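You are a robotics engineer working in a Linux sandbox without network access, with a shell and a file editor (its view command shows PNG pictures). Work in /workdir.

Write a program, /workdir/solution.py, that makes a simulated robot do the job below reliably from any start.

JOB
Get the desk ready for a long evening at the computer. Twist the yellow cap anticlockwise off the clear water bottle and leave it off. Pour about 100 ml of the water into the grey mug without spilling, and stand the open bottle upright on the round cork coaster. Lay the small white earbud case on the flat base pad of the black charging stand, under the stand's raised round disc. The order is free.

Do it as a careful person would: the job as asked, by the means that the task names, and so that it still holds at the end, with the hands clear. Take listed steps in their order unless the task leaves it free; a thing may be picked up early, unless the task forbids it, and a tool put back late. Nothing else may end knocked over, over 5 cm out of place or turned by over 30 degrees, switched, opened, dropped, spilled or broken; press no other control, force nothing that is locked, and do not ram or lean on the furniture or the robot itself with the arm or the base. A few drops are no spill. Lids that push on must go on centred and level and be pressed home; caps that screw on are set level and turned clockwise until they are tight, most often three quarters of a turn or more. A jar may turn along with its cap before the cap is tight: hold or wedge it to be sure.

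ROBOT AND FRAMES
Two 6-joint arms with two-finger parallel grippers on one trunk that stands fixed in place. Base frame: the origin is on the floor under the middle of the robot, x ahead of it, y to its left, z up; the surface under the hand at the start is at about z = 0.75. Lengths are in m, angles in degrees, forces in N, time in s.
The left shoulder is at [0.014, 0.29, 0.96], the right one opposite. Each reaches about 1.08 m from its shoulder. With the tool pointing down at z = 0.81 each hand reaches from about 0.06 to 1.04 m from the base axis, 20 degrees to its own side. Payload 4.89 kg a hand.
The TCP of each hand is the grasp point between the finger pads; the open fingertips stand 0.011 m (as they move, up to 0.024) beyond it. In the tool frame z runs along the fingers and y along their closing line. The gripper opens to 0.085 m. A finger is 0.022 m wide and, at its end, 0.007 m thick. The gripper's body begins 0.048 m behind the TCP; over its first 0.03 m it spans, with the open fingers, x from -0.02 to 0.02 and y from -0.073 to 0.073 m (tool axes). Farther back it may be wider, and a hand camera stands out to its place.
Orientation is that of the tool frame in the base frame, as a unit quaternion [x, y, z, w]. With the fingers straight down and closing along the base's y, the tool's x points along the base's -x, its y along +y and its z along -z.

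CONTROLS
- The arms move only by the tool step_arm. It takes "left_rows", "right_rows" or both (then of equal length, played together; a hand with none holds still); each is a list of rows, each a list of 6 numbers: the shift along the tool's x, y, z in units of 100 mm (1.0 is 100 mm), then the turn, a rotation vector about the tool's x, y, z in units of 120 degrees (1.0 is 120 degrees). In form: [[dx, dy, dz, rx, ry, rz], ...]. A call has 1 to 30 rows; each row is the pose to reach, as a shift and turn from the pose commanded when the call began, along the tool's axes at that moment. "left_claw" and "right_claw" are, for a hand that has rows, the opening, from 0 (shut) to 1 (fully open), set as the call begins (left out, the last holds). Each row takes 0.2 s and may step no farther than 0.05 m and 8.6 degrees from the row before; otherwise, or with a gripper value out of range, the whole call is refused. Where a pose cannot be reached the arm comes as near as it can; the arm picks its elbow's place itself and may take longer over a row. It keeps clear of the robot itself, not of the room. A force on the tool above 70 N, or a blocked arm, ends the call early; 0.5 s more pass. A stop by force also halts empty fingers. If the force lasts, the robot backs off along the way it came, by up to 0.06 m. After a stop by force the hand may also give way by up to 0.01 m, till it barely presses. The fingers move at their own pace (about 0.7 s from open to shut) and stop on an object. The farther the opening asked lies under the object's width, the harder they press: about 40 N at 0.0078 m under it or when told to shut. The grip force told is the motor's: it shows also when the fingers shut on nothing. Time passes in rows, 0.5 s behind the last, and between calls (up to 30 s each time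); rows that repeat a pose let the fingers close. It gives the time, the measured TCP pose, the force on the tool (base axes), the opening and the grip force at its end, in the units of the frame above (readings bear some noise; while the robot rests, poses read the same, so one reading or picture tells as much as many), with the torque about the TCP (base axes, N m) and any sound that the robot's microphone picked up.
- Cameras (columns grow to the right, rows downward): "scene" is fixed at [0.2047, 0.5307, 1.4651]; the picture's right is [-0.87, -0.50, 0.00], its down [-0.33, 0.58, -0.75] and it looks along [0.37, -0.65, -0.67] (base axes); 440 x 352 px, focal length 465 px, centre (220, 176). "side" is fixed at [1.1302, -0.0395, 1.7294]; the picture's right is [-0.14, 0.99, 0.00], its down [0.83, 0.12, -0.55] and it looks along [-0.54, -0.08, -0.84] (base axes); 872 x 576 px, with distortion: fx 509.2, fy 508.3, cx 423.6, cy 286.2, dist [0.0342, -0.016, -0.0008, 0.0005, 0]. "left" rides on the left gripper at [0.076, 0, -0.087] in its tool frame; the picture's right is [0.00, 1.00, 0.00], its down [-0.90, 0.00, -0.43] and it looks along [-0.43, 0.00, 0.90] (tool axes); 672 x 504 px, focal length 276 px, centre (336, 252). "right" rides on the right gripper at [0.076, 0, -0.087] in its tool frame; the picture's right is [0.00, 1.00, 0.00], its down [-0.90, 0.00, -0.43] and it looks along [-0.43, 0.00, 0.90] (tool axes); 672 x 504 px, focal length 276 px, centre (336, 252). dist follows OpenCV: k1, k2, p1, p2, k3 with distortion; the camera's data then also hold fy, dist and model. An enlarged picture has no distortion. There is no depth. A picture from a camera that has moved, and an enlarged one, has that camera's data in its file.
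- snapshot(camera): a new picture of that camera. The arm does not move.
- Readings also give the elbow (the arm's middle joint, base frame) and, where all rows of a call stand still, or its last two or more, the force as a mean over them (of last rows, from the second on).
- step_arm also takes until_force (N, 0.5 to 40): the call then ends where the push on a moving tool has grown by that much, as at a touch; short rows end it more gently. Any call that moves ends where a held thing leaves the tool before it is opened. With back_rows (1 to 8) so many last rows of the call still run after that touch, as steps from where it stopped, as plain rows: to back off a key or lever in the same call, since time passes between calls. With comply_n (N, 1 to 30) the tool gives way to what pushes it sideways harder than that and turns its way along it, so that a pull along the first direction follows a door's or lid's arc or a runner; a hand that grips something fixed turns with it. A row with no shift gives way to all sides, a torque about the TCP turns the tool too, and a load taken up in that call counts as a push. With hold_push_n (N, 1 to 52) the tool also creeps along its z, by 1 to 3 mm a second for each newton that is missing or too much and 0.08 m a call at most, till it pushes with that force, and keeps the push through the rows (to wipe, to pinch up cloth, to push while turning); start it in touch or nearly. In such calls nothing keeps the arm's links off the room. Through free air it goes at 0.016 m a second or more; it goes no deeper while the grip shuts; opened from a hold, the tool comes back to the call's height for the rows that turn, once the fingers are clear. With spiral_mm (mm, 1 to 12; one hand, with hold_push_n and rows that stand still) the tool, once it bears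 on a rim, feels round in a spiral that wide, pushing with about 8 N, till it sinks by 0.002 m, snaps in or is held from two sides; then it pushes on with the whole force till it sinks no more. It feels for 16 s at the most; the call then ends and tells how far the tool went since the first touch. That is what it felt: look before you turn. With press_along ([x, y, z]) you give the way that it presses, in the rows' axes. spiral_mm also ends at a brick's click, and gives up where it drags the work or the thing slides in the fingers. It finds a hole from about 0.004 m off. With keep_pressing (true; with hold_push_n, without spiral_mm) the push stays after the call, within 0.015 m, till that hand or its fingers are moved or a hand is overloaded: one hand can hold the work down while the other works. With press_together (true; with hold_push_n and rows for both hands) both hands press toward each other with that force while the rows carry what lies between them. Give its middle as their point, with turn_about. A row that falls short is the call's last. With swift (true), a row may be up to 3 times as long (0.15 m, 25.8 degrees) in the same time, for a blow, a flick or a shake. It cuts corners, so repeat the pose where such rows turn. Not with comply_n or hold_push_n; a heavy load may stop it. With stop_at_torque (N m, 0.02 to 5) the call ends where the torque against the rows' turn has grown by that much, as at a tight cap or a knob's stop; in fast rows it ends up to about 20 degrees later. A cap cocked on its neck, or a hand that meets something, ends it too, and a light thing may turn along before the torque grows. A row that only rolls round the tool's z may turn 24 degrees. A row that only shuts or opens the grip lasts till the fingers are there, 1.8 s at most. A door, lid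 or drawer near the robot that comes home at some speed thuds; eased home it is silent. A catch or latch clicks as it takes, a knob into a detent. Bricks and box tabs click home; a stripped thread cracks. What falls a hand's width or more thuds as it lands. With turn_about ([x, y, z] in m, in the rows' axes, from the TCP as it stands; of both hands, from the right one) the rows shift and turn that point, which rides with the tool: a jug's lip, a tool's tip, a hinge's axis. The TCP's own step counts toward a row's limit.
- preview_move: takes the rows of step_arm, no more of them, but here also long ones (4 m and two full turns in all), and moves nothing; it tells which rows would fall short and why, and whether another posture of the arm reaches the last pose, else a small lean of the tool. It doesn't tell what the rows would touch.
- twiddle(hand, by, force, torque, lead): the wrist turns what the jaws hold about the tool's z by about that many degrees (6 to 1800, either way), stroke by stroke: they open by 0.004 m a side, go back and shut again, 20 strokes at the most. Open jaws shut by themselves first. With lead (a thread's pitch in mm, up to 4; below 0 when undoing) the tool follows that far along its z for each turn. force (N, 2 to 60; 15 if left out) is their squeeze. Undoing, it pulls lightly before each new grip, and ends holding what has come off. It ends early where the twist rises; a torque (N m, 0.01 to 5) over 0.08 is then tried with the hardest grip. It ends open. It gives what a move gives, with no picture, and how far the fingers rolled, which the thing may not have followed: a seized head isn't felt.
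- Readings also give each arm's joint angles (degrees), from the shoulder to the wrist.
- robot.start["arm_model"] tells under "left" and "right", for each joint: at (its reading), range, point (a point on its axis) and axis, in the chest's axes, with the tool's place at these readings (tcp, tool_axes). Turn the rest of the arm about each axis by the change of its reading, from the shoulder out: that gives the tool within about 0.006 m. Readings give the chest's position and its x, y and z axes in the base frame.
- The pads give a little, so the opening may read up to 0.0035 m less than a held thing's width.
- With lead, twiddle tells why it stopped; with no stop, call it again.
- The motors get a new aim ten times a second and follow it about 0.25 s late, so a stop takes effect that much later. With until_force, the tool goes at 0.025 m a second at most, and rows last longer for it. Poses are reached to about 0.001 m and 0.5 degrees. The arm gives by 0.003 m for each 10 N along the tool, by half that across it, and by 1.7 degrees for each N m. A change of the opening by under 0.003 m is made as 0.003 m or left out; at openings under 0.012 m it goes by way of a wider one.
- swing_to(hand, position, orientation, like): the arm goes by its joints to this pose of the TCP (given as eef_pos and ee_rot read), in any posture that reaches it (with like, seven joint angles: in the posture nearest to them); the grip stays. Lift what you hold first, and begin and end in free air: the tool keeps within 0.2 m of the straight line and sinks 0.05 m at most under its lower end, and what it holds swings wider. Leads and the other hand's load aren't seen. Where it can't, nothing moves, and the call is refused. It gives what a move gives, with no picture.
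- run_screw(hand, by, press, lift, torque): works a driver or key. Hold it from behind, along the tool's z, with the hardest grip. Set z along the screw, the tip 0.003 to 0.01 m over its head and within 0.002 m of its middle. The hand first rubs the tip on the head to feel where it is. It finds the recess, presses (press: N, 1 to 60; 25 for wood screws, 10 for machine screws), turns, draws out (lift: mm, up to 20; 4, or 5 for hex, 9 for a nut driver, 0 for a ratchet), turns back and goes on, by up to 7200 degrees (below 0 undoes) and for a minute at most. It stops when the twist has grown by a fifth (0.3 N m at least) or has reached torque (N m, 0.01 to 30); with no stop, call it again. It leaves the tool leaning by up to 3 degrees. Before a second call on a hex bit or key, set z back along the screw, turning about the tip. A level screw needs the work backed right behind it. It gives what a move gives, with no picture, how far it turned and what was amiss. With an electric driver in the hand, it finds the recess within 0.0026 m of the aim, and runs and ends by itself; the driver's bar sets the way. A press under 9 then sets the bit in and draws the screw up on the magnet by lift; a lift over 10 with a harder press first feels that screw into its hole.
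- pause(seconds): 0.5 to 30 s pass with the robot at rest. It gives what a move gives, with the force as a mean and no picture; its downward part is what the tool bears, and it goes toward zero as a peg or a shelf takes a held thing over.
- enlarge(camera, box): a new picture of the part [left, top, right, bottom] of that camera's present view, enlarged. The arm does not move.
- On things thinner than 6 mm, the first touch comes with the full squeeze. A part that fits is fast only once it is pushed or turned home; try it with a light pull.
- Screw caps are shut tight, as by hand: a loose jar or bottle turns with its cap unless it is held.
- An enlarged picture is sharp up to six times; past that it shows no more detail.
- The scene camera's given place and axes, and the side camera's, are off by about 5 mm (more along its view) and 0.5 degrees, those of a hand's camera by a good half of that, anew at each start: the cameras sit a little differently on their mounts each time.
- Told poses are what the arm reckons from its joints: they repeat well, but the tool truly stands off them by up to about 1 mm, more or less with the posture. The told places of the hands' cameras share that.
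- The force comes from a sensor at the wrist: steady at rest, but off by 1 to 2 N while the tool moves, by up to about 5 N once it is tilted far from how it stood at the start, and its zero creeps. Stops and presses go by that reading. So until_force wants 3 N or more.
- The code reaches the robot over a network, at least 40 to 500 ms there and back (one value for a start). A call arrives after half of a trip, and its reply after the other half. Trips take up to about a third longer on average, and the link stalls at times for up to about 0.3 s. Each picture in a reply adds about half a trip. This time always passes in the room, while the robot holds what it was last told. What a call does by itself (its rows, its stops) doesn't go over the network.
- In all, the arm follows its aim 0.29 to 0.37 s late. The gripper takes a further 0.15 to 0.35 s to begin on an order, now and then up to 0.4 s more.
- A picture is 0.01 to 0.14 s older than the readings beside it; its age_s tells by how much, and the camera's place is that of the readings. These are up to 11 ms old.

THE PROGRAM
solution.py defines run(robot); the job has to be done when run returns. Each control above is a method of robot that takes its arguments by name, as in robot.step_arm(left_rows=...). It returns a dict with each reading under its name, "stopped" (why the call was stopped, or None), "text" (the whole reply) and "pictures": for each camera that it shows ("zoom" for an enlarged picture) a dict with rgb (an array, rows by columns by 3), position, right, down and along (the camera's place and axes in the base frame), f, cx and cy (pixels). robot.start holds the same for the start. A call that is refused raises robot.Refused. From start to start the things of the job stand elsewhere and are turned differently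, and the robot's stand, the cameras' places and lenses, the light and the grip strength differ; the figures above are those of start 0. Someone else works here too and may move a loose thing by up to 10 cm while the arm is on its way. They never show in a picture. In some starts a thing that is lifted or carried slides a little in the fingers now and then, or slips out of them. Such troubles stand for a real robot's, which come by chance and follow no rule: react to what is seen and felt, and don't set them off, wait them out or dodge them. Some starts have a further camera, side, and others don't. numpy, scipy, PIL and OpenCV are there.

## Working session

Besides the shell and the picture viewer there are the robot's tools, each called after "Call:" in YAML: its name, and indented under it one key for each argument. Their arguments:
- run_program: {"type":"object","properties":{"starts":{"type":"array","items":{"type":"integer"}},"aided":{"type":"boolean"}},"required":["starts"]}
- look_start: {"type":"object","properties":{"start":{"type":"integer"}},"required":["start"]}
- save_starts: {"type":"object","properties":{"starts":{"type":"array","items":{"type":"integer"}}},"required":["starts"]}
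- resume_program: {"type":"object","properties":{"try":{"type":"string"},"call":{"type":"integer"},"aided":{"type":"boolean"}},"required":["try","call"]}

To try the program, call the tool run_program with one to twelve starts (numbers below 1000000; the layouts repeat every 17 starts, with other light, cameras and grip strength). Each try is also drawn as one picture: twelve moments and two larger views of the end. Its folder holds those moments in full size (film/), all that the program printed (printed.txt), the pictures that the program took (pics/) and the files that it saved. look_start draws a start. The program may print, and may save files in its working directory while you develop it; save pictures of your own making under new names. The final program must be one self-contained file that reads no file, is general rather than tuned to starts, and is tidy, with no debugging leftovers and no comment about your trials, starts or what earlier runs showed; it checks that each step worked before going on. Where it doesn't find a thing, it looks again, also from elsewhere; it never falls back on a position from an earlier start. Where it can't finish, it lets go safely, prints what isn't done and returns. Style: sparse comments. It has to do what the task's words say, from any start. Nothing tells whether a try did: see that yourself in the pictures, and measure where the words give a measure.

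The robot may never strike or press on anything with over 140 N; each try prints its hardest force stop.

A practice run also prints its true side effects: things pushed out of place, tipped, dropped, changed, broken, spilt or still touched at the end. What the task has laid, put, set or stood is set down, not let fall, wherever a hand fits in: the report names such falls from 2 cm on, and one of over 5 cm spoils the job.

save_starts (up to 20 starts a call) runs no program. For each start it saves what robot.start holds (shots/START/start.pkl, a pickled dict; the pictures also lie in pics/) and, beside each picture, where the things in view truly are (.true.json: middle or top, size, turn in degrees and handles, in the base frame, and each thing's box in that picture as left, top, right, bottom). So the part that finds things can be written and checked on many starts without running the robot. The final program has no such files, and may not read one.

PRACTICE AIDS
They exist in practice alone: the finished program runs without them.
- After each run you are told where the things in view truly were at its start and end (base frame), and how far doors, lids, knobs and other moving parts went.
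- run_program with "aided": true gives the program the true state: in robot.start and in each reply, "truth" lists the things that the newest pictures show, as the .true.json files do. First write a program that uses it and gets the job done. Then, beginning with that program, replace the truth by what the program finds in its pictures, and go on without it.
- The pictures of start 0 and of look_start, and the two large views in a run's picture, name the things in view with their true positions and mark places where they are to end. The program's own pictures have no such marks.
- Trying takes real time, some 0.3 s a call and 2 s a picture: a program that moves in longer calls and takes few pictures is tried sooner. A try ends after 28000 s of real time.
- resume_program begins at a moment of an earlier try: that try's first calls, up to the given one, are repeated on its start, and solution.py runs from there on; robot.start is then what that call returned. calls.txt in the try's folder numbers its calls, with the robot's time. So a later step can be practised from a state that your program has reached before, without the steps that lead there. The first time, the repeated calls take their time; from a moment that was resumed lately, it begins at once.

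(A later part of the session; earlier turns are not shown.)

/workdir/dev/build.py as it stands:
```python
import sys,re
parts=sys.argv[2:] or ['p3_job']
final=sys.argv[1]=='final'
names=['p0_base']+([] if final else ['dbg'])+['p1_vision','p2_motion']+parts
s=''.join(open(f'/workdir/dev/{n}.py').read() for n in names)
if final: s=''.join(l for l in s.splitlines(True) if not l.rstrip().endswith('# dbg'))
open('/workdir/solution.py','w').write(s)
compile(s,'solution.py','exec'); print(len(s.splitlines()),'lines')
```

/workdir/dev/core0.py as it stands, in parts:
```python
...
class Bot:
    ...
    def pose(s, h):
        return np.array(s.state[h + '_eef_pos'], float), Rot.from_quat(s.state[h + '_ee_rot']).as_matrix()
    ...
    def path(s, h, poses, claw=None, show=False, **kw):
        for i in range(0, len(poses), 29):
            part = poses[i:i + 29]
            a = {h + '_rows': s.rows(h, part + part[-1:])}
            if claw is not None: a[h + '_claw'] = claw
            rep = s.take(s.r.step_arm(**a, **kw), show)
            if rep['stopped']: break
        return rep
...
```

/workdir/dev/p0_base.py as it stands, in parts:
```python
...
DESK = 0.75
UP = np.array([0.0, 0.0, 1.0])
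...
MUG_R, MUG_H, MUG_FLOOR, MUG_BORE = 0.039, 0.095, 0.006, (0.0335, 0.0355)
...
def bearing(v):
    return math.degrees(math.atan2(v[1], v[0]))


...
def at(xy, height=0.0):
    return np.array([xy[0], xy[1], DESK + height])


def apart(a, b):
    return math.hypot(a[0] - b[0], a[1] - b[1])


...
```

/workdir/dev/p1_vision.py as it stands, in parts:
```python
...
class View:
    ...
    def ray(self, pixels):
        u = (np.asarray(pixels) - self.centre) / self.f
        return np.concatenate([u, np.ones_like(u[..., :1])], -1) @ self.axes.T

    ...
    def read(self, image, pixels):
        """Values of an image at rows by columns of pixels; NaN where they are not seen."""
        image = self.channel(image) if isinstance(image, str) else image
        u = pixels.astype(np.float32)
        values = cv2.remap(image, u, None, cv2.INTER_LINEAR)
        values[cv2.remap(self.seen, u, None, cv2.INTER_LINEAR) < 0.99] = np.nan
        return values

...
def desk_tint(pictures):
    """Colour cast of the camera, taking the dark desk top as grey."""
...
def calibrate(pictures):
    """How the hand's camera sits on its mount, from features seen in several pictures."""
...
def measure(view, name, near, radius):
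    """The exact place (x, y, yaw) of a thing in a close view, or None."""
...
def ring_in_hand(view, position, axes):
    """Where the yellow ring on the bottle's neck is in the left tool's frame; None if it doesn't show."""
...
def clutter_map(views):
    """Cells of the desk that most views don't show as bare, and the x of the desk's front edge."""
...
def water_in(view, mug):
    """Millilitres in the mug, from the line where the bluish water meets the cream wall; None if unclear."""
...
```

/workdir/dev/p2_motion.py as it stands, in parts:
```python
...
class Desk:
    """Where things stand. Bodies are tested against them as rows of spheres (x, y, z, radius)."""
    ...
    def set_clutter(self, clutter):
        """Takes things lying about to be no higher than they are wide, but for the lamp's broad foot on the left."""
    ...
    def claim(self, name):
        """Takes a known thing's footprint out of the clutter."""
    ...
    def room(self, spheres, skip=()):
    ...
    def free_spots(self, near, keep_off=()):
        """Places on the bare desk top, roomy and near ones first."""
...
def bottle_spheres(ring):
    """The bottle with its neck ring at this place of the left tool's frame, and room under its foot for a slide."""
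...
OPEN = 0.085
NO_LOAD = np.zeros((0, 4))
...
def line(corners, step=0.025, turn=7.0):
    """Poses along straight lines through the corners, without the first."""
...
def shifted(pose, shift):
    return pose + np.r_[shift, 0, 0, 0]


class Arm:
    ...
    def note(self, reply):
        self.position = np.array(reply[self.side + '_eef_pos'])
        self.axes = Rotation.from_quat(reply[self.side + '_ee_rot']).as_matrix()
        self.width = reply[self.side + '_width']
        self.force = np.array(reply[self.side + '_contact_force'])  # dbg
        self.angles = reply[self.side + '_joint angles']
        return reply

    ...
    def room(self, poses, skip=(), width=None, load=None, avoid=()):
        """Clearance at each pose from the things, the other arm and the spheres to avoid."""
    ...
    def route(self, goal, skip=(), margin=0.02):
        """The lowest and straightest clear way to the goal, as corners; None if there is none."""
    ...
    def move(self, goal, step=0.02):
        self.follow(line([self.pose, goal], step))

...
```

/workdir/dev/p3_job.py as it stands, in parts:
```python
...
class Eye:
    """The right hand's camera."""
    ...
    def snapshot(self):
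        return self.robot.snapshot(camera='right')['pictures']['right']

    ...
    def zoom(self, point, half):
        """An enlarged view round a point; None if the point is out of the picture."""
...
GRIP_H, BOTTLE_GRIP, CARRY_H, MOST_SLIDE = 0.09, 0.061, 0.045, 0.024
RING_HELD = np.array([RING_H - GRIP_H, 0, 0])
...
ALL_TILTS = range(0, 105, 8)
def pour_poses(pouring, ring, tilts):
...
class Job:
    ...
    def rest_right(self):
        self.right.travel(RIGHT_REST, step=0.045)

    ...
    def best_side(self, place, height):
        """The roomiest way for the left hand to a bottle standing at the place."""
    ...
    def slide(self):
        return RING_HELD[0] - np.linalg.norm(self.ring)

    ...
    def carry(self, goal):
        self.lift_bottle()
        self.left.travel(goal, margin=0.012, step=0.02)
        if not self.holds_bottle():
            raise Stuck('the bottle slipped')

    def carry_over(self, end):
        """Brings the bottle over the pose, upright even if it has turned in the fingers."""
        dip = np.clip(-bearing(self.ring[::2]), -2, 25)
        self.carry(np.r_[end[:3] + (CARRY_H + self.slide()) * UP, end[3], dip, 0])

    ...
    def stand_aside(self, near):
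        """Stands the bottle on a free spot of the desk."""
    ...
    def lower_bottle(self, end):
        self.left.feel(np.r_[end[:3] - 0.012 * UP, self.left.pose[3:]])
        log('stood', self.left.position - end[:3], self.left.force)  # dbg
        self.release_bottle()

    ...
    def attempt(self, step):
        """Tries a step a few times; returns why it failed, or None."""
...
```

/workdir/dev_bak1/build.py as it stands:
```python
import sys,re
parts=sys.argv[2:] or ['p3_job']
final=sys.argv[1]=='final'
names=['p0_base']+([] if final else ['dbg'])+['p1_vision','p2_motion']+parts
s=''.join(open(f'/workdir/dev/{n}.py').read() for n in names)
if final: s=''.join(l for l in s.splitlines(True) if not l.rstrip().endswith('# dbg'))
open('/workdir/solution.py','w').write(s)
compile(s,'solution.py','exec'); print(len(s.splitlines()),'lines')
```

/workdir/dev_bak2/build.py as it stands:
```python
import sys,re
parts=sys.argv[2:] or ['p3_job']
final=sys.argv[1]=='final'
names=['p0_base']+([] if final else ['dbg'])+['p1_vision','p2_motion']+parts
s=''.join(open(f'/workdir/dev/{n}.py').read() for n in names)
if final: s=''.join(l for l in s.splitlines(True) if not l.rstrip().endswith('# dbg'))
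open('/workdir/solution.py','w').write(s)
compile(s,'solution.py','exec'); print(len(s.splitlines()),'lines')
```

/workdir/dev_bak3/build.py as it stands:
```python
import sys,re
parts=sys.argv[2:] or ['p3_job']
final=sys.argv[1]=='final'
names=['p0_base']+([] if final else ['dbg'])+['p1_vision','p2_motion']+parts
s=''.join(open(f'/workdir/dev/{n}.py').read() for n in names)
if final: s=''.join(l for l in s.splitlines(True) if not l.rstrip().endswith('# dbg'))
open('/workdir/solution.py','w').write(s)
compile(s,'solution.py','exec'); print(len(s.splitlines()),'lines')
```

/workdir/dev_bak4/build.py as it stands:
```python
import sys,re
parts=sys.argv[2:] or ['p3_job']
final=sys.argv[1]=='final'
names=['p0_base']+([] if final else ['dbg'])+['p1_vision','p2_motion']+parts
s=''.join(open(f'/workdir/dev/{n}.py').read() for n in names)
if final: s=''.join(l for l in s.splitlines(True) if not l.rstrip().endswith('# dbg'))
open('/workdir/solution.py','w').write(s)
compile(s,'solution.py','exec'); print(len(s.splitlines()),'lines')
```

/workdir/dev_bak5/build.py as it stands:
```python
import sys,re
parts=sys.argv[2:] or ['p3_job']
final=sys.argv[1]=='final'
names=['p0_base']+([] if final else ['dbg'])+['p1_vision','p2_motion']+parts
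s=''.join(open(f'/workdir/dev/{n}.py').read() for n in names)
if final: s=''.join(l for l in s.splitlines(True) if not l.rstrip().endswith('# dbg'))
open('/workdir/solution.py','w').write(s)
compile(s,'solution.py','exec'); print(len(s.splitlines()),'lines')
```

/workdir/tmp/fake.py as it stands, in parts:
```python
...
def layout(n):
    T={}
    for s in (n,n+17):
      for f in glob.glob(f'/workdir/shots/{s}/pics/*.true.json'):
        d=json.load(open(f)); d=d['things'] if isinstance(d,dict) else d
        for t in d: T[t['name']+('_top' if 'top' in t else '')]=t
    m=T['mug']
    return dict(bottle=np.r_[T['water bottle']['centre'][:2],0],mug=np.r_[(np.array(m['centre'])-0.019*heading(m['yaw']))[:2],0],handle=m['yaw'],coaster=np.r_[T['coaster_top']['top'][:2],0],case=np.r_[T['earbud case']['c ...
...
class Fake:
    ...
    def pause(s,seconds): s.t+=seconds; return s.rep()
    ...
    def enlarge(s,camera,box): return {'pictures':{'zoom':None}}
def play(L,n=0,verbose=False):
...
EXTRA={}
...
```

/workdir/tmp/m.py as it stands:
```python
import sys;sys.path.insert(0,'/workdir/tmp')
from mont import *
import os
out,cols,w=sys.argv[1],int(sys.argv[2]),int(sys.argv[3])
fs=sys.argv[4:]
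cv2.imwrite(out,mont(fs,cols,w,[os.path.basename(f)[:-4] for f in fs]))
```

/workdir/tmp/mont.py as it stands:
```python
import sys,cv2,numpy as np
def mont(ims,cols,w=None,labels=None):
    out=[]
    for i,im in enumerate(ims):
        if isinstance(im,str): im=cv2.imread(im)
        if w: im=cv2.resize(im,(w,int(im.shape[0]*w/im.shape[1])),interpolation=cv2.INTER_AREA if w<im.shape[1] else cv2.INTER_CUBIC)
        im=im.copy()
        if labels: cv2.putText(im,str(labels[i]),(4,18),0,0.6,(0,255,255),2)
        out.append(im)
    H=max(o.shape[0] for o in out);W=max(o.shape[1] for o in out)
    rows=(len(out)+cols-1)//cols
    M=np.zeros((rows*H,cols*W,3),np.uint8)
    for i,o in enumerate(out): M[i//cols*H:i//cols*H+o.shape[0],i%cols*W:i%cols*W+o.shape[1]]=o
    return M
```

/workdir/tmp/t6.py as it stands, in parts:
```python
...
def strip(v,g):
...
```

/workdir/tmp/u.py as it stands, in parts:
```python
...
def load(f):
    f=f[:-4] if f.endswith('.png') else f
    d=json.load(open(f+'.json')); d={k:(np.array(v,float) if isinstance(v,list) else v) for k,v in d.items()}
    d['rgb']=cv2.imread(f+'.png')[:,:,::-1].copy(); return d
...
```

```bash
cd /workdir && cat > dev/e12.py <<'E'


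def run(robot):
    desk = Desk()
    left, right = Arm(robot, desk, 'left'), Arm(robot, desk, 'right')
    r = robot.pause(seconds=0.5); left.note(r); right.note(r)
    print('left', left.position, left.axes.round(2).tolist(), left.width, r['left_moment'], r['left_contact_force'])
    eye = Eye(robot, desk, right); eye.mount, eye.tint = np.zeros(6), np.ones(3)
    v = eye.zoom(left.position + left.axes @ RING_HELD, 0.07)
    print('ring', v and ring_in_hand(v, left.position, left.axes))
    robot.snapshot(camera='right'); robot.snapshot(camera='left')
    for cam in ('scene', 'side'):
        c = robot.snapshot(camera=cam)['pictures'][cam]
        d = left.position - c['position']; u = np.array([d @ c['right'], d @ c['down']]) / (d @ c['along']) * c['f'] + [c['cx'], c['cy']]
        h, w = c['rgb'].shape[:2]
        robot.enlarge(camera=cam, box=[int(max(u[0] - 80, 0)), int(max(u[1] - 60, 0)), int(min(u[0] + 80, w)), int(min(u[1] + 60, h))])
E
python3 dev/build.py dev p3_job e12
```

```text
1546 lines
```

Call:
resume_program:
  try: "024_start113"
  call: 60

```text
start 113: the program ran to its end; ended at 145 s after 8 calls; force stops 0; side effects: water tipped; water is still touched; picture: runs/026_start113/film.png
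truly, at the start (base frame, m): water bottle middle [0.535, -0.03, 0.856], turned 30.0 degrees; mug middle [0.48, -0.313, 0.797], turned 85.0 degrees; coaster top [0.493, 0.411, 0.756], turned -133.0 degrees; earbud case middle [0.717, -0.188, 0.758], turned -53.0 degrees; charging stand base pad top [0.947, 0.026, 0.767], turned -79.0 degrees; lid middle [0.535, -0.03, 0.96], turned 30.0 degrees
truly, at the end (base frame, m): water bottle middle [0.35, -0.391, 0.851], turned -5.0 degrees; mug middle [0.48, -0.313, 0.797], turned 85.0 degrees; coaster top [0.493, 0.411, 0.756], turned -133.0 degrees; earbud case middle [0.717, -0.188, 0.758], turned -53.0 degrees; charging stand base pad top [0.947, 0.026, 0.767], turned -79.0 degrees; lid middle [0.539, -0.18, 0.756], turned -103.0 degrees; red usb stick middle [0.715, -0.276, 0.754], turned 45.0 degrees; earbud case lid middle [0.717, -0.188, 0.771], turned to -0.0 degrees (shut 0.0, open 105.0); paint brush middle [0.717, -0.415, 0.758], turned -99.0 degrees; function key middle [0.8, -0.312, 0.776], slid to -0.0 (shut 0.0, open 0.004); menu key middle [0.799, -0.335, 0.776], slid to -0.0 (shut 0.0, open 0.004); second alt key middle [0.801, -0.288, 0.776], slid to -0.0 (shut 0.0, open 0.004); second control key middle [0.798, -0.359, 0.776], slid to -0.0 (shut 0.0, open 0.004); space bar middle [0.804, -0.217, 0.776], slid to -0.0 (shut 0.0, open 0.004); slash key middle [0.819, -0.31, 0.776], slid to -0.0 (shut 0.0, open 0.004); full-stop key middle [0.82, -0.291, 0.776], slid to -0.0 (shut 0.0, open 0.004)
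truly, parts that move: monitor turns from -4 (shut) to 20 (open) degrees: -0 at the start, -0 to -0 on the way, -0 at the end; earbud case lid turns from 0 (shut) to 105 (open) degrees: -0 at the start, -0 to -0 on the way, -0 at the end; space bar slides from 0 (shut) to 4 (open) mm: -0 at the start, -0 to -0 on the way, -0 at the end; letter b key slides from 0 (shut) to 4 (open) mm: -0 at the start, -0 to -0 on the way, -0 at the end; letter n key slides from 0 (shut) to 4 (open) mm: -0 at the start, -0 to -0 on the way, -0 at the end; letter v key slides from 0 (shut) to 4 (open) mm: -0 at the start, -0 to -0 on the way, -0 at the end; letter m key slides from 0 (shut) to 4 (open) mm: -0 at the start, -0 to -0 on the way, -0 at the end; second alt key slides from 0 (shut) to 4 (open) mm: -0 at the start, -0 to -0 on the way, -0 at the end
left [ 0.3664 -0.39    0.8579] [[0.81, -0.36, 0.46], [0.42, -0.19, -0.89], [0.41, 0.91, -0.0]] 0.0576 [0.38, 0.12, 0.06] [-1.2, -0.3, -1.0]
ring [ 0.0735  0.     -0.008 ]
```

Call:
resume_program:
  try: "024_start113"
  call: 106

```text
start 113: the program ran to its end; ended at 230 s after 7 calls; force stops 0; side effects: water is still touched; picture: runs/027_start113/film.png
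truly, at the start (base frame, m): water bottle middle [0.535, -0.03, 0.856], turned 30.0 degrees; mug middle [0.48, -0.313, 0.797], turned 85.0 degrees; coaster top [0.493, 0.411, 0.756], turned -133.0 degrees; earbud case middle [0.717, -0.188, 0.758], turned -53.0 degrees; charging stand base pad top [0.947, 0.026, 0.767], turned -79.0 degrees; lid middle [0.535, -0.03, 0.96], turned 30.0 degrees
truly, at the end (base frame, m): water bottle middle [0.477, 0.4, 0.91], turned 105.0 degrees; mug middle [0.48, -0.313, 0.797], turned 85.0 degrees; coaster top [0.493, 0.411, 0.756], turned -133.0 degrees; earbud case middle [0.717, -0.188, 0.758], turned -53.0 degrees; charging stand base pad top [0.947, 0.026, 0.767], turned -79.0 degrees; coaster middle [0.493, 0.411, 0.753], turned -133.0 degrees; desk lamp middle [0.646, 0.592, 0.955], turned 85.0 degrees; blue pencil middle [0.729, 0.499, 0.819], turned -86.0 degrees; yellow pencil middle [0.742, 0.498, 0.828], turned -86.0 degrees; pen pot middle [0.728, 0.485, 0.799], turned -90.0 degrees; blue phone middle [0.722, 0.205, 0.754], turned 11.0 degrees; desk lamp switch middle [0.585, 0.64, 0.772], slid to -0.0 (shut 0.0, open 0.002); buckle watch strap middle [0.723, 0.068, 0.752], turned to 0.9 degrees (shut -20.0, open 75.0); desk lamp plug middle [0.734, 0.676, 0.9], turned -11.0 degrees; desk lamp cord middle [0.7, 0.669, 0.768]; smart watch middle [0.725, 0.015, 0.755], turned 2.0 degrees
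truly, parts that move: earbud case lid turns from 0 (shut) to 105 (open) degrees: -0 at the start, -0 to -0 on the way, -0 at the end; function key slides from 0 (shut) to 4 (open) mm: -0 at the start, -0 to -0 on the way, -0 at the end; menu key slides from 0 (shut) to 4 (open) mm: -0 at the start, -0 to -0 on the way, -0 at the end; second alt key slides from 0 (shut) to 4 (open) mm: -0 at the start, -0 to -0 on the way, -0 at the end; second control key slides from 0 (shut) to 4 (open) mm: -0 at the start, -0 to -0 on the way, -0 at the end; space bar slides from 0 (shut) to 4 (open) mm: -0 at the start, -0 to -0 on the way, -0 at the end; slash key slides from 0 (shut) to 4 (open) mm: -0 at the start, -0 to -0 on the way, -0 at the end; full-stop key slides from 0 (shut) to 4 (open) mm: -0 at the start, -0 to -0 on the way, -0 at the end
left [0.4932 0.4101 0.9243] [[0.07, 0.5, 0.86], [0.04, -0.86, 0.5], [1.0, -0.0, -0.08]] 0.0576 [-0.18, 0.21, 0.05] [0.5, -0.8, -0.9]
ring None
```

```bash
cd /workdir/runs && ls 026_start113/pics/*.png 027_start113/pics/*.png | tr '\n' ' '; python3 /workdir/tmp/m.py /workdir/tmp/a.png 4 470 $(ls 026_start113/pics/*zoom.png | tail -3) $(ls 026_start113/pics/*left.png | tail -1) $(ls 027_start113/pics/*zoom.png | tail -2) $(ls 027_start113/pics/*right.png | tail -1) $(ls 027_start113/pics/*left.png | tail -1)
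```

```text
026_start113/pics/079_zoom.png 026_start113/pics/081_zoom.png 026_start113/pics/082_right.png 026_start113/pics/083_left.png 026_start113/pics/084_scene.png 026_start113/pics/085_zoom.png 026_start113/pics/086_side.png 026_start113/pics/087_zoom.png 027_start113/pics/134_zoom.png 027_start113/pics/136_right.png 027_start113/pics/137_left.png 027_start113/pics/138_scene.png 027_start113/pics/139_zoom.png 027_start113/pics/140_side.png 027_start113/pics/141_zoom.png 
```

View /workdir/tmp/a.png

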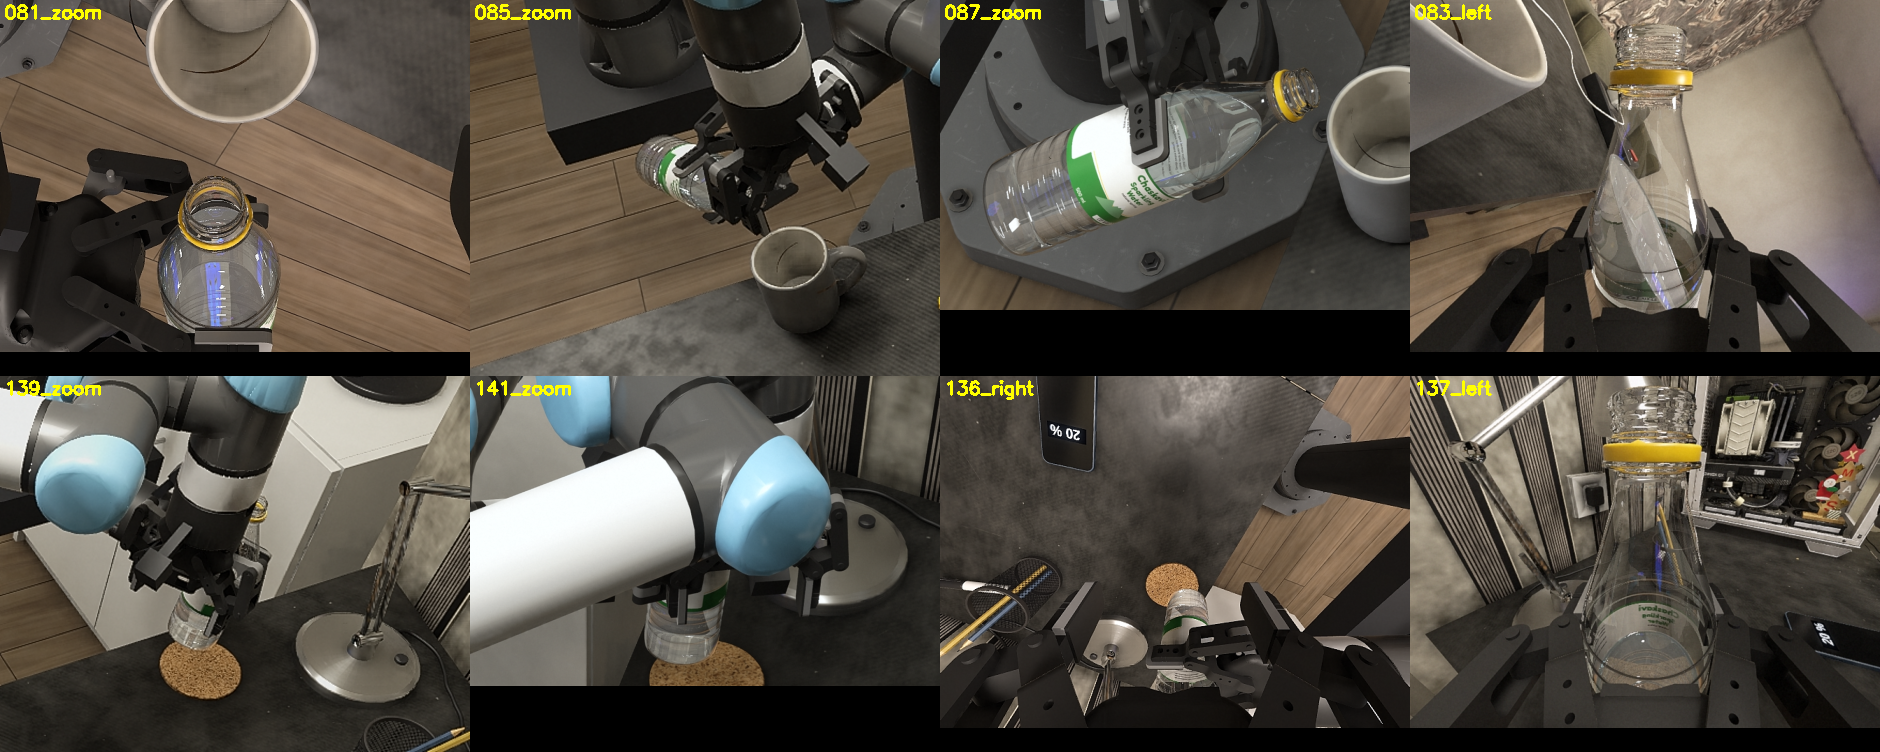

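```bash
cd /workdir && cat > tmp/extra.py <<'E'
if os.environ.get('BIG'):
    def _ring(L,r):
        def f(*a):
            j=r.job
            if not hasattr(r,'first'): r.first=r.held['left']
            return RING_HELD+(np.array(eval(os.environ['BIG'])) if r.held.get('left') is r.first else 0)
        return f
    EXTRA['ring_in_hand']=_ring
E
python3 dev/build.py dev; export BIG=-0.037,0,-0.008; (python3 tmp/fake.py all 0 & python3 tmp/fake.py all 1; wait) | cut -c1-260
```

```text
1530 linesTraceback (most recent call last):
  File "/workdir/tmp/fake.py", line 105, in <module>
    for n in range(int(sys.argv[2]),17,2): print(n,play(layout(n),n)[1],flush=True)
                                                   ~~~~^^^^^^^^^^^^^
  File "/workdir/tmp/fake.py", line 95, in play
    t=time.time(); G['run'](r)
                   ~~~~~~~~^^^
  File "<string>", line 1521, in run
  File "<string>", line 1506, in attempt
  File "<string>", line 1306, in serve_water
  File "<string>", line 1137, in uncap
  File "<string>", line 406, in cap_is_on
AttributeError: 'V' object has no attribute 'sample'
Traceback (most recent call last):
  File "/workdir/tmp/fake.py", line 105, in <module>
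    for n in range(int(sys.argv[2]),17,2): print(n,play(layout(n),n)[1],flush=True)
                                                   ~~~~^^^^^^^^^^^^^
  File "/workdir/tmp/fake.py", line 95, in play
    t=time.time(); G['run'](r)
                   ~~~~~~~~^^^
  File "<string>", line 1521, in run
  File "<string>", line 1506, in attempt
  File "<string>", line 1306, in serve_water
  File "<string>", line 1137, in uncap
  File "<string>", line 406, in cap_is_on
AttributeError: 'V' object has no attribute 'sample'
```

```bash
cd /workdir && cat >> tmp/extra.py <<'E'
def _cap(L,r): return lambda *a: 'cap' not in L and r.held.get('right',('',))[0]!='cap'
def _cas(L,r): return lambda v,stand: at(L['case']) if apart(L['case'],stand)<0.05 else None
EXTRA['cap_is_on']=_cap; EXTRA['case_at_stand']=_cas
E
export BIG=-0.037,0,-0.008; (python3 tmp/fake.py all 0 & python3 tmp/fake.py all 1; wait) 2>&1 | cut -c1-260
```

```text
0 ok  sim 262s cpu 3s regrasp 0 carry {'cap': 0.25, 'bottle': 0.21, 'case': 0.08} (['The mug holds about 97 ml.'], ['trouble no clear way for the left hand'])
1 ok  sim 332s cpu 5s regrasp 1 carry {'cap': 0.25, 'bottle': 0.17, 'case': 0.08} 
2 ok  sim 311s cpu 2s regrasp 0 carry {'cap': 0.25, 'bottle': 0.17, 'case': 0.08} 
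4 ok  sim 315s cpu 3s regrasp 0 carry {'cap': 0.25, 'bottle': 0.17, 'case': 0.08} 
3 ok  sim 328s cpu 5s regrasp 1 carry {'cap': 0.25, 'bottle': 0.17, 'case': 0.08} 
6 ok  sim 311s cpu 4s regrasp 0 carry {'cap': 0.25, 'bottle': 0.17, 'case': 0.08} 
8 ok  sim 291s cpu 2s regrasp 0 carry {'cap': 0.25, 'bottle': 0.17, 'case': 0.08} 
10 ok  sim 258s cpu 3s regrasp 0 carry {'cap': 0.25, 'bottle': 0.21, 'case': 0.08} (['The mug holds about 97 ml.'], ['trouble no clear way for the left hand'])
5 ok  sim 314s cpu 8s regrasp 1 carry {'cap': 0.25, 'bottle': 0.18, 'case': 0.1} (['The mug holds about 97 ml.'], ['trouble no clear way for the left hand'])
12 ok  sim 309s cpu 3s regrasp 0 carry {'cap': 0.25, 'bottle': 0.17, 'case': 0.08} 
7 ok  sim 313s cpu 5s regrasp 0 carry {'cap': 0.25, 'bottle': 0.21, 'case': 0.08} 
14 ok  sim 291s cpu 3s regrasp 0 carry {'cap': 0.25, 'bottle': 0.18, 'case': 0.08} 
9 ok  sim 286s cpu 2s regrasp 0 carry {'cap': 0.25, 'bottle': 0.18, 'case': 0.08} 
16 ok  sim 335s cpu 3s regrasp 1 carry {'cap': 0.25, 'bottle': 0.17, 'case': 0.08} 
11 ok  sim 289s cpu 5s regrasp 1 carry {'cap': 0.25, 'bottle': 0.21, 'case': 0.08} (['The mug holds about 97 ml.'], ['trouble no clear way for the left hand'])
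13 ok  sim 295s cpu 4s regrasp 1 carry {'cap': 0.25, 'bottle': 0.21, 'case': 0.08} (['The mug holds about 97 ml.'], ['trouble there is no free spot for the bottle'])
15 ok  sim 293s cpu 7s regrasp 0 carry {'cap': 0.25, 'bottle': 0.18, 'case': 0.08} 
```

```bash
cd /workdir && cat > tmp/t30.py <<'E'
import os,sys
os.environ['BIG']='-0.037,0,-0.008'
sys.argv=['x','0']; src_=open('/workdir/tmp/fake.py').read().split("if __name__")[0]; exec(src_)
old=Arm.travel
def tr(s,goal,skip=(),margin=0.02,step=0.035):
    if s.route(goal,skip,margin) is None:
        print('NOWAY',s.side,s.pose,goal,'room',s.room([s.pose]),s.room([goal]),s.room([goal],('arm',)),s.room([goal],('clutter',)),s.room([goal],('top',)))
        for lift in (0,0.05,0.1):
            P=line([s.pose,shifted(s.pose,lift*UP),np.r_[goal[:2],s.pose[2]+lift,goal[3:]],goal]); print(lift,s.room(P))
    return old(s,goal,skip,margin,step)
Arm.travel=tr
for n in (0,10,5,11): print(n,play(layout(n),n)[1])
E
python3 tmp/t30.py 2>&1 | cut -c1-330
```

```text
NOWAY left [  0.4941  -0.4456   0.892  -56.       0.      -0.    ] [  0.52    -0.48     0.9216 -30.       6.2118   0.    ] room [-0.0114] [-1.] [-1.] [-1.] [-1.]
0 [-1. -1. -1. -1. -1. -1. -1.]
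0.05 [-1. -1. -1. -1. -1. -1. -1. -1.]
0.1 [-1. -1. -1. -1. -1. -1. -1. -1. -1. -1. -1. -1.]
0 ok  sim 262s cpu 3s regrasp 0 carry {'cap': 0.25, 'bottle': 0.21, 'case': 0.08} (['The mug holds about 97 ml.'], ['trouble no clear way for the left hand'])
NOWAY left [  0.6491  -0.3751   0.892  -44.       0.       0.    ] [  0.66    -0.38     0.9216 -90.       6.2118   0.    ] room [-0.0114] [-1.] [-1.] [-1.] [-1.]
0 [-1. -1. -1. -1. -1. -1. -1. -1. -1. -1.]
0.05 [-1. -1. -1. -1. -1. -1. -1. -1. -1. -1. -1.]
0.1 [-1. -1. -1. -1. -1. -1. -1. -1. -1. -1. -1. -1. -1. -1. -1.]
10 ok  sim 258s cpu 3s regrasp 0 carry {'cap': 0.25, 'bottle': 0.21, 'case': 0.08} (['The mug holds about 97 ml.'], ['trouble no clear way for the left hand'])
NOWAY left [  0.5491   0.0206   1.02   -75.       0.       0.    ] [  0.52   0.38   1.29 -10.     0.     0.  ] room [0.0124] [0.095] [0.095] [0.095] [0.095]
0 [0.0148 0.0227 0.0435 0.0643 0.0858 0.095  0.095  0.095  0.095  0.095  0.0887 0.0733 0.0549 0.0406 0.0264 0.0264 0.0264 0.0264 0.0264 0.0264 0.0264 0.0319 0.0475 0.0676 0.0896 0.095 ]
0.05 [0.0124 0.0124 0.0148 0.0227 0.0435 0.0643 0.0858 0.095  0.095  0.095  0.095  0.095  0.0887 0.0733 0.0549 0.0406 0.0264 0.0264 0.0264 0.0264 0.0264 0.0321 0.0477 0.0678 0.0897 0.095 ]
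0.1 [0.0124 0.0124 0.0165 0.0279 0.0299 0.0366 0.0549 0.074  0.0941 0.095  0.095  0.095  0.095  0.095  0.0887 0.0733 0.0549 0.0406 0.0264 0.0264 0.0264 0.0324 0.0481 0.0681 0.0899 0.095 ]
5 ok  sim 314s cpu 9s regrasp 1 carry {'cap': 0.25, 'bottle': 0.18, 'case': 0.1} (['The mug holds about 97 ml.'], ['trouble no clear way for the left hand'])
NOWAY left [  0.3795  -0.3845   0.892  -62.       0.      -0.    ] [  0.6     -0.4      0.9216 -95.       6.2118   0.    ] room [-0.0114] [-1.] [-1.] [-1.] [-1.]
0 [-1. -1. -1. -1. -1. -1. -1. -1. -1. -1. -1.]
0.05 [-1. -1. -1. -1. -1. -1. -1. -1. -1. -1. -1. -1.]
0.1 [-1. -1. -1. -1. -1. -1. -1. -1. -1. -1. -1. -1. -1. -1. -1. -1.]
11 ok  sim 289s cpu 6s regrasp 1 carry {'cap': 0.25, 'bottle': 0.21, 'case': 0.08} (['The mug holds about 97 ml.'], ['trouble no clear way for the left hand'])
```

```bash
cd /workdir && cat > tmp/ed.py <<'E'
def edit(name, *pairs):
    p=f'/workdir/dev/{name}.py'; s=open(p).read()
    for a,b in pairs:
        assert s.count(a)==1,(a,s.count(a))
        s=s.replace(a,b)
    open(p,'w').write(s)
E
python3 - <<'E'
import sys; sys.path.insert(0,'/workdir/tmp')
from ed import edit
edit('p2_motion',
("""        ways, climb = [(0, [start, goal])], 6 if len(self.load) else 2
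""","""        climb = 6 if len(self.load) else 2
        ways = [(0, [start, goal]), (math.inf, [start, np.r_[goal[:2], start[2], goal[3:]], goal])]
"""))
edit('p3_job',
("""            room = arm.room([stages[0]] + line(stages, 0.045), ('bottle', 'arm'), OPEN, NO_LOAD).min()
""","""            poses = [stages[0]] + line(stages, 0.045) + ([self.hover(stages[-1])] if len(arm.load) else [])
            room = arm.room(poses, ('bottle', 'arm'), OPEN, NO_LOAD).min()
"""),
('''    def carry_over(self, end):
        """Brings the bottle over the pose, upright even if it has turned in the fingers."""
        dip = np.clip(-bearing(self.ring[::2]), -2, 25)
        self.carry(np.r_[end[:3] + (CARRY_H + self.slide()) * UP, end[3], dip, 0])

''',''),
('''    def take_bottle(self):
''','''    def hover(self, end):
        """The pose above this one that holds the bottle upright, even if it has turned in the fingers."""
        dip = np.clip(-bearing(self.ring[::2]), -2, 25)
        return np.r_[end[:3] + (CARRY_H + self.slide()) * UP, end[3], dip, 0]

    def take_bottle(self):
'''),
("""            self.rest_right()
            self.carry_over(end)
            coaster""","""            self.rest_right()
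            self.carry(self.hover(end))
            coaster"""),
("""        for place in self.desk.free_spots(near)[:60:3]:
            try:
                end = self.best_side(place, 0)[-1]
            except Stuck:
                continue
            self.carry_over(end)
            return self.lower_bottle(end)
""","""        for place in self.desk.free_spots(near)[::4]:
            try:
                end = self.best_side(place, 0)[-1]
            except Stuck:
                continue
            if self.left.route(self.hover(end), margin=0.012) is not None:
                self.carry(self.hover(end))
                return self.lower_bottle(end)
"""),
("""        if self.slide() > MOST_SLIDE or arm.room(pour_poses(self.pouring, ring, ALL_TILTS)).min() < -0.003:
            return False
        self.aimed = ring
        arm.move(pour_poses(self.pouring, ring, [tilt])[0], 0.007)
        return True
""","""        if arm.room(pour_poses(self.pouring, ring, ALL_TILTS)).min() < -0.003:
            return False
        self.aimed = ring
        arm.move(pour_poses(self.pouring, ring, [tilt])[0], 0.007)
        return self.slide() < MOST_SLIDE
"""))
E
python3 dev/build.py dev; export BIG=-0.037,0,-0.008; (python3 tmp/fake.py all 0 & python3 tmp/fake.py all 1; wait) 2>&1 | cut -c1-260
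```

```text
1533 lines
0 ok  sim 311s cpu 2s regrasp 0 carry {'cap': 0.25, 'bottle': 0.18, 'case': 0.08} 
2 ok  sim 313s cpu 2s regrasp 0 carry {'cap': 0.25, 'bottle': 0.18, 'case': 0.08} 
1 ok  sim 335s cpu 5s regrasp 1 carry {'cap': 0.25, 'bottle': 0.18, 'case': 0.08} 
4 ok  sim 319s cpu 3s regrasp 0 carry {'cap': 0.25, 'bottle': 0.18, 'case': 0.08} 
3 ok  sim 331s cpu 5s regrasp 1 carry {'cap': 0.25, 'bottle': 0.18, 'case': 0.08} 
6 ok  sim 313s cpu 4s regrasp 0 carry {'cap': 0.25, 'bottle': 0.18, 'case': 0.08} 
8 ok  sim 293s cpu 2s regrasp 0 carry {'cap': 0.25, 'bottle': 0.18, 'case': 0.08} 
5 ok  sim 323s cpu 7s regrasp 1 carry {'cap': 0.25, 'bottle': 0.21, 'case': 0.1} 
10 ok  sim 306s cpu 3s regrasp 0 carry {'cap': 0.25, 'bottle': 0.21, 'case': 0.08} 
12 ok  sim 312s cpu 3s regrasp 0 carry {'cap': 0.25, 'bottle': 0.18, 'case': 0.08} 
7 ok  sim 315s cpu 5s regrasp 0 carry {'cap': 0.25, 'bottle': 0.21, 'case': 0.08} 
14 ok  sim 294s cpu 3s regrasp 0 carry {'cap': 0.25, 'bottle': 0.21, 'case': 0.08} 
9 ok  sim 288s cpu 2s regrasp 0 carry {'cap': 0.25, 'bottle': 0.21, 'case': 0.08} 
16 ok  sim 340s cpu 4s regrasp 1 carry {'cap': 0.25, 'bottle': 0.18, 'case': 0.08} 
11 ok  sim 335s cpu 8s regrasp 1 carry {'cap': 0.25, 'bottle': 0.18, 'case': 0.08} 
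13 ok  sim 349s cpu 5s regrasp 1 carry {'cap': 0.25, 'bottle': 0.19, 'case': 0.08} 
15 ok  sim 295s cpu 7s regrasp 0 carry {'cap': 0.25, 'bottle': 0.21, 'case': 0.08} 
```

```bash
cd /workdir && (BIG=-0.037,0,-0.008 timeout 550 python3 tmp/fake.py rand 0 60 & timeout 550 python3 tmp/fake.py rand 0 100; wait) 2>&1 | cut -c1-420
```

```text
bad 0
bad 0
```

```bash
cd /workdir && cat tmp/u.py | head -20; cat > dev/e13.py <<'E'


def run(robot):
    import sys, glob
    sys.path.insert(0, '/workdir/tmp')
    job = Job(robot)
    l, r, desk, eye = job.left, job.right, job.desk, job.eye
    l.flip = -1
    l.pose = np.r_[l.position, bearing(l.axes[:, 2]), 0, 0]
    r.pose = np.r_[r.position, bearing(r.axes[:, 1]) - 90, math.degrees(math.asin(min(-r.axes[2, 2], 1))), 180]
    eye.mount, eye.tint = np.array(MOUNT), np.array(TINT)
    desk.front = FRONT
    desk.set_clutter(np.unpackbits(np.frombuffer(bytes.fromhex(CLUTTER), np.uint8))[:SHAPE[0] * SHAPE[1]].reshape(SHAPE) > 0)
    desk.places = dict(mug=np.array([0.478, -0.332, 0]), coaster=np.array([0.493, 0.411, 0]), case=np.array([0.717, -0.188, -53]),
                       stand=np.array([0.947, 0.026, 11]), cap=np.array([0.539, -0.18, 0]), bottle=np.array([0.535, -0.03, 0]))
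    for n in ('bottle', 'mug', 'coaster', 'case'):
        desk.claim(n)
    del desk.places['bottle']
    desk.handle, eye.capped = 85, False
    job.ring = job.aimed = np.array([0.0735, 0, -0.008]); l.load = bottle_spheres(job.ring)
    eye.views = [None]
    job.rest_right()
    job.stand_aside(l.position)
    print(job.attempt(job.serve_water), job.poured)
E
python3 - <<'E'
import sys; sys.path.insert(0,'/workdir/tmp')
from t2 import *
R='/workdir/runs/024_start113'
pics=[load(f) for f in sorted(glob.glob(R+'/pics/*_right.png'))]
m,t=calibrate(pics),desk_tint(pics[1:]); c,fr=clutter_map([View(p,m,t) for p in pics[1:]])
open('/workdir/dev/e13d.py','w').write(f"\nMOUNT={m.tolist()}\nTINT={t.tolist()}\nFRONT={float(fr)}\nSHAPE={c.shape}\nCLUTTER='{np.packbits(c).tobytes().hex()}'\n")
E
python3 dev/build.py dev p3_job e13d e13
```

```text
import sys; sys.path.insert(0,'/workdir/dev'); sys.path.insert(0,'/workdir/tmp')
from mont import mont
import json,cv2,numpy as np,glob,pickle,os,math
def load(f):
    f=f[:-4] if f.endswith('.png') else f
    d=json.load(open(f+'.json')); d={k:(np.array(v,float) if isinstance(v,list) else v) for k,v in d.items()}
    d['rgb']=cv2.imread(f+'.png')[:,:,::-1].copy(); return d
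def ray(p,u):
    d=p['along']+p['right']*(u[0]-p['cx'])/p['f']+p['down']*(u[1]-p['cy'])/p['f']; return d/np.linalg.norm(d)
def tri(obs):
    A=np.zeros((3,3));b=np.zeros(3)
    for p,u in obs:
        d=ray(p,u);M=np.eye(3)-np.outer(d,d);A+=M;b+=M@p['position']
    return np.linalg.solve(A,b)
def pj(pic,P):
    d=np.asarray(P,float)-pic['position'];z=d@pic['along']
    return np.stack([pic['cx']+pic['f']*(d@pic['right'])/z,pic['cy']+pic['f']*(d@pic['down'])/z],-1)
def plane(p,o,a,b,n,res):
    g=(np.arange(n)-n/2)*res
    P=np.asarray(o)+g[None,:,None]*np.asarray(a)+g[:,None,None]*np.asarray(b)
1563 lines
```

Call:
resume_program:
  try: "024_start113"
  call: 63

```text
start 113: the program ran to its end; ended at 294 s after 76 calls; force stops 0; side effects: none; picture: runs/028_start113/film.png
truly, at the start (base frame, m): water bottle middle [0.535, -0.03, 0.856], turned 30.0 degrees; mug middle [0.48, -0.313, 0.797], turned 85.0 degrees; coaster top [0.493, 0.411, 0.756], turned -133.0 degrees; earbud case middle [0.717, -0.188, 0.758], turned -53.0 degrees; charging stand base pad top [0.947, 0.026, 0.767], turned -79.0 degrees; lid middle [0.535, -0.03, 0.96], turned 30.0 degrees
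truly, at the end (base frame, m): water bottle middle [0.493, 0.41, 0.862], turned 111.0 degrees; mug middle [0.48, -0.313, 0.797], turned 85.0 degrees; coaster top [0.493, 0.411, 0.756], turned -133.0 degrees; earbud case middle [0.717, -0.188, 0.758], turned -53.0 degrees; charging stand base pad top [0.947, 0.026, 0.767], turned -79.0 degrees; coaster middle [0.493, 0.411, 0.753], turned -133.0 degrees; blue phone middle [0.722, 0.205, 0.754], turned 11.0 degrees; buckle watch strap middle [0.723, 0.068, 0.752], turned to 0.9 degrees (shut -20.0, open 75.0); desk lamp middle [0.646, 0.592, 0.955], turned 85.0 degrees; blue pencil middle [0.729, 0.499, 0.819], turned -86.0 degrees; pen pot middle [0.728, 0.485, 0.799], turned -90.0 degrees; yellow pencil middle [0.742, 0.498, 0.828], turned -86.0 degrees; smart watch middle [0.725, 0.015, 0.755], turned 2.0 degrees; pen middle [0.683, -0.05, 0.755], turned -88.0 degrees
truly, parts that move: earbud case lid turns from 0 (shut) to 105 (open) degrees: -0 at the start, -0 to -0 on the way, -0 at the end; function key slides from 0 (shut) to 4 (open) mm: -0 at the start, -0 to -0 on the way, -0 at the end; menu key slides from 0 (shut) to 4 (open) mm: -0 at the start, -0 to -0 on the way, -0 at the end; second alt key slides from 0 (shut) to 4 (open) mm: -0 at the start, -0 to -0 on the way, -0 at the end; second control key slides from 0 (shut) to 4 (open) mm: -0 at the start, -0 to -0 on the way, -0 at the end; space bar slides from 0 (shut) to 4 (open) mm: -0 at the start, -0 to -0 on the way, -0 at the end; slash key slides from 0 (shut) to 4 (open) mm: -0 at the start, -0 to -0 on the way, -0 at the end; full-stop key slides from 0 (shut) to 4 (open) mm: -0 at the start, -0 to -0 on the way, -0 at the end
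None 102.41126027300645
```

```bash
cd /workdir && python3 dev/build.py final && python3 tmp/lint.py && cat > tmp/t31.py <<'E'
import sys,warnings; sys.path.insert(0,'/workdir/tmp'); warnings.simplefilter('ignore')
from t6 import *
import os
def last(R):
    pics=[load(f) for f in sorted(glob.glob(R+'/pics/*_right.png'))[:6]]
    m,t=calibrate(pics),desk_tint(pics[1:])
    for f in sorted(glob.glob(R+'/pics/*zoom.png'))[::-1]:
        p=load(f); b=View(dict(p,rgb=p['rgb'][:1,:1]),m); h,w=p['rgb'].shape[:2]
        d=b.ray(np.array([w/2,h/2])); near=b.eye+d*(DESK+MUG_H-b.eye[2])/d[2]
        if not 25<np.degrees(np.arccos(-d[2]/np.linalg.norm(d)))<40: continue
        v=View(p,m,t); g=measure(v,'mug',near,0.02)
        if g is not None and water_in(v,g): return strip(v,g)
rows=[]
for R in sorted(glob.glob(f'/workdir/runs/{sys.argv[1]}_start*')):
    s=last(R)
    if s is None: print('none',R); continue
    cv2.putText(s,R.split('start')[1],(280,385),0,0.8,(0,120,0),2)
    e=cv2.imread(sorted(glob.glob(R+'/film/*.png'))[-1]); rows.append(cv2.resize(s[:470],(300,392)))
while len(rows)%6: rows.append(rows[0]*0)
cv2.imwrite('/workdir/tmp/a.png',np.vstack([np.hstack(rows[i:i+6]) for i in range(0,len(rows),6)]))
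cv2.imwrite('/workdir/tmp/b.png',mont([sorted(glob.glob(R+'/film/*.png'))[-1] for R in sorted(glob.glob(f'/workdir/runs/{sys.argv[1]}_start*'))],4,440,[R.split('start')[1] for R in sorted(glob.glob(f'/workdir/runs/{sys.argv[1]}_start*'))]))
E
python3 tmp/t31.py 024
```

```text
1499 lines
unused top ['run']
Stuck unused [] set()
View unused [] set()
Desk unused [] set()
Arm unused [] set()
Eye unused [] set()
Job unused [] set()
none /workdir/runs/024_start102
none /workdir/runs/024_start103
none /workdir/runs/024_start104
none /workdir/runs/024_start105
none /workdir/runs/024_start106
none /workdir/runs/024_start107
none /workdir/runs/024_start108
none /workdir/runs/024_start109
none /workdir/runs/024_start110
none /workdir/runs/024_start111
none /workdir/runs/024_start112
none /workdir/runs/024_start113Traceback (most recent call last):
  File "/workdir/tmp/t31.py", line 20, in <module>
    cv2.imwrite('/workdir/tmp/a.png',np.vstack([np.hstack(rows[i:i+6]) for i in range(0,len(rows),6)]))
                                     ~~~~~~~~~^^^^^^^^^^^^^^^^^^^^^^^^^^^^^^^^^^^^^^^^^^^^^^^^^^^^^^^^
    return _nx.concatenate(arrs, 0, dtype=dtype, casting=casting)
           ~~~~~~~~~~~~~~~^^^^^^^^^^^^^^^^^^^^^^^^^^^^^^^^^^^^^^^
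ValueError: need at least one array to concatenate
```

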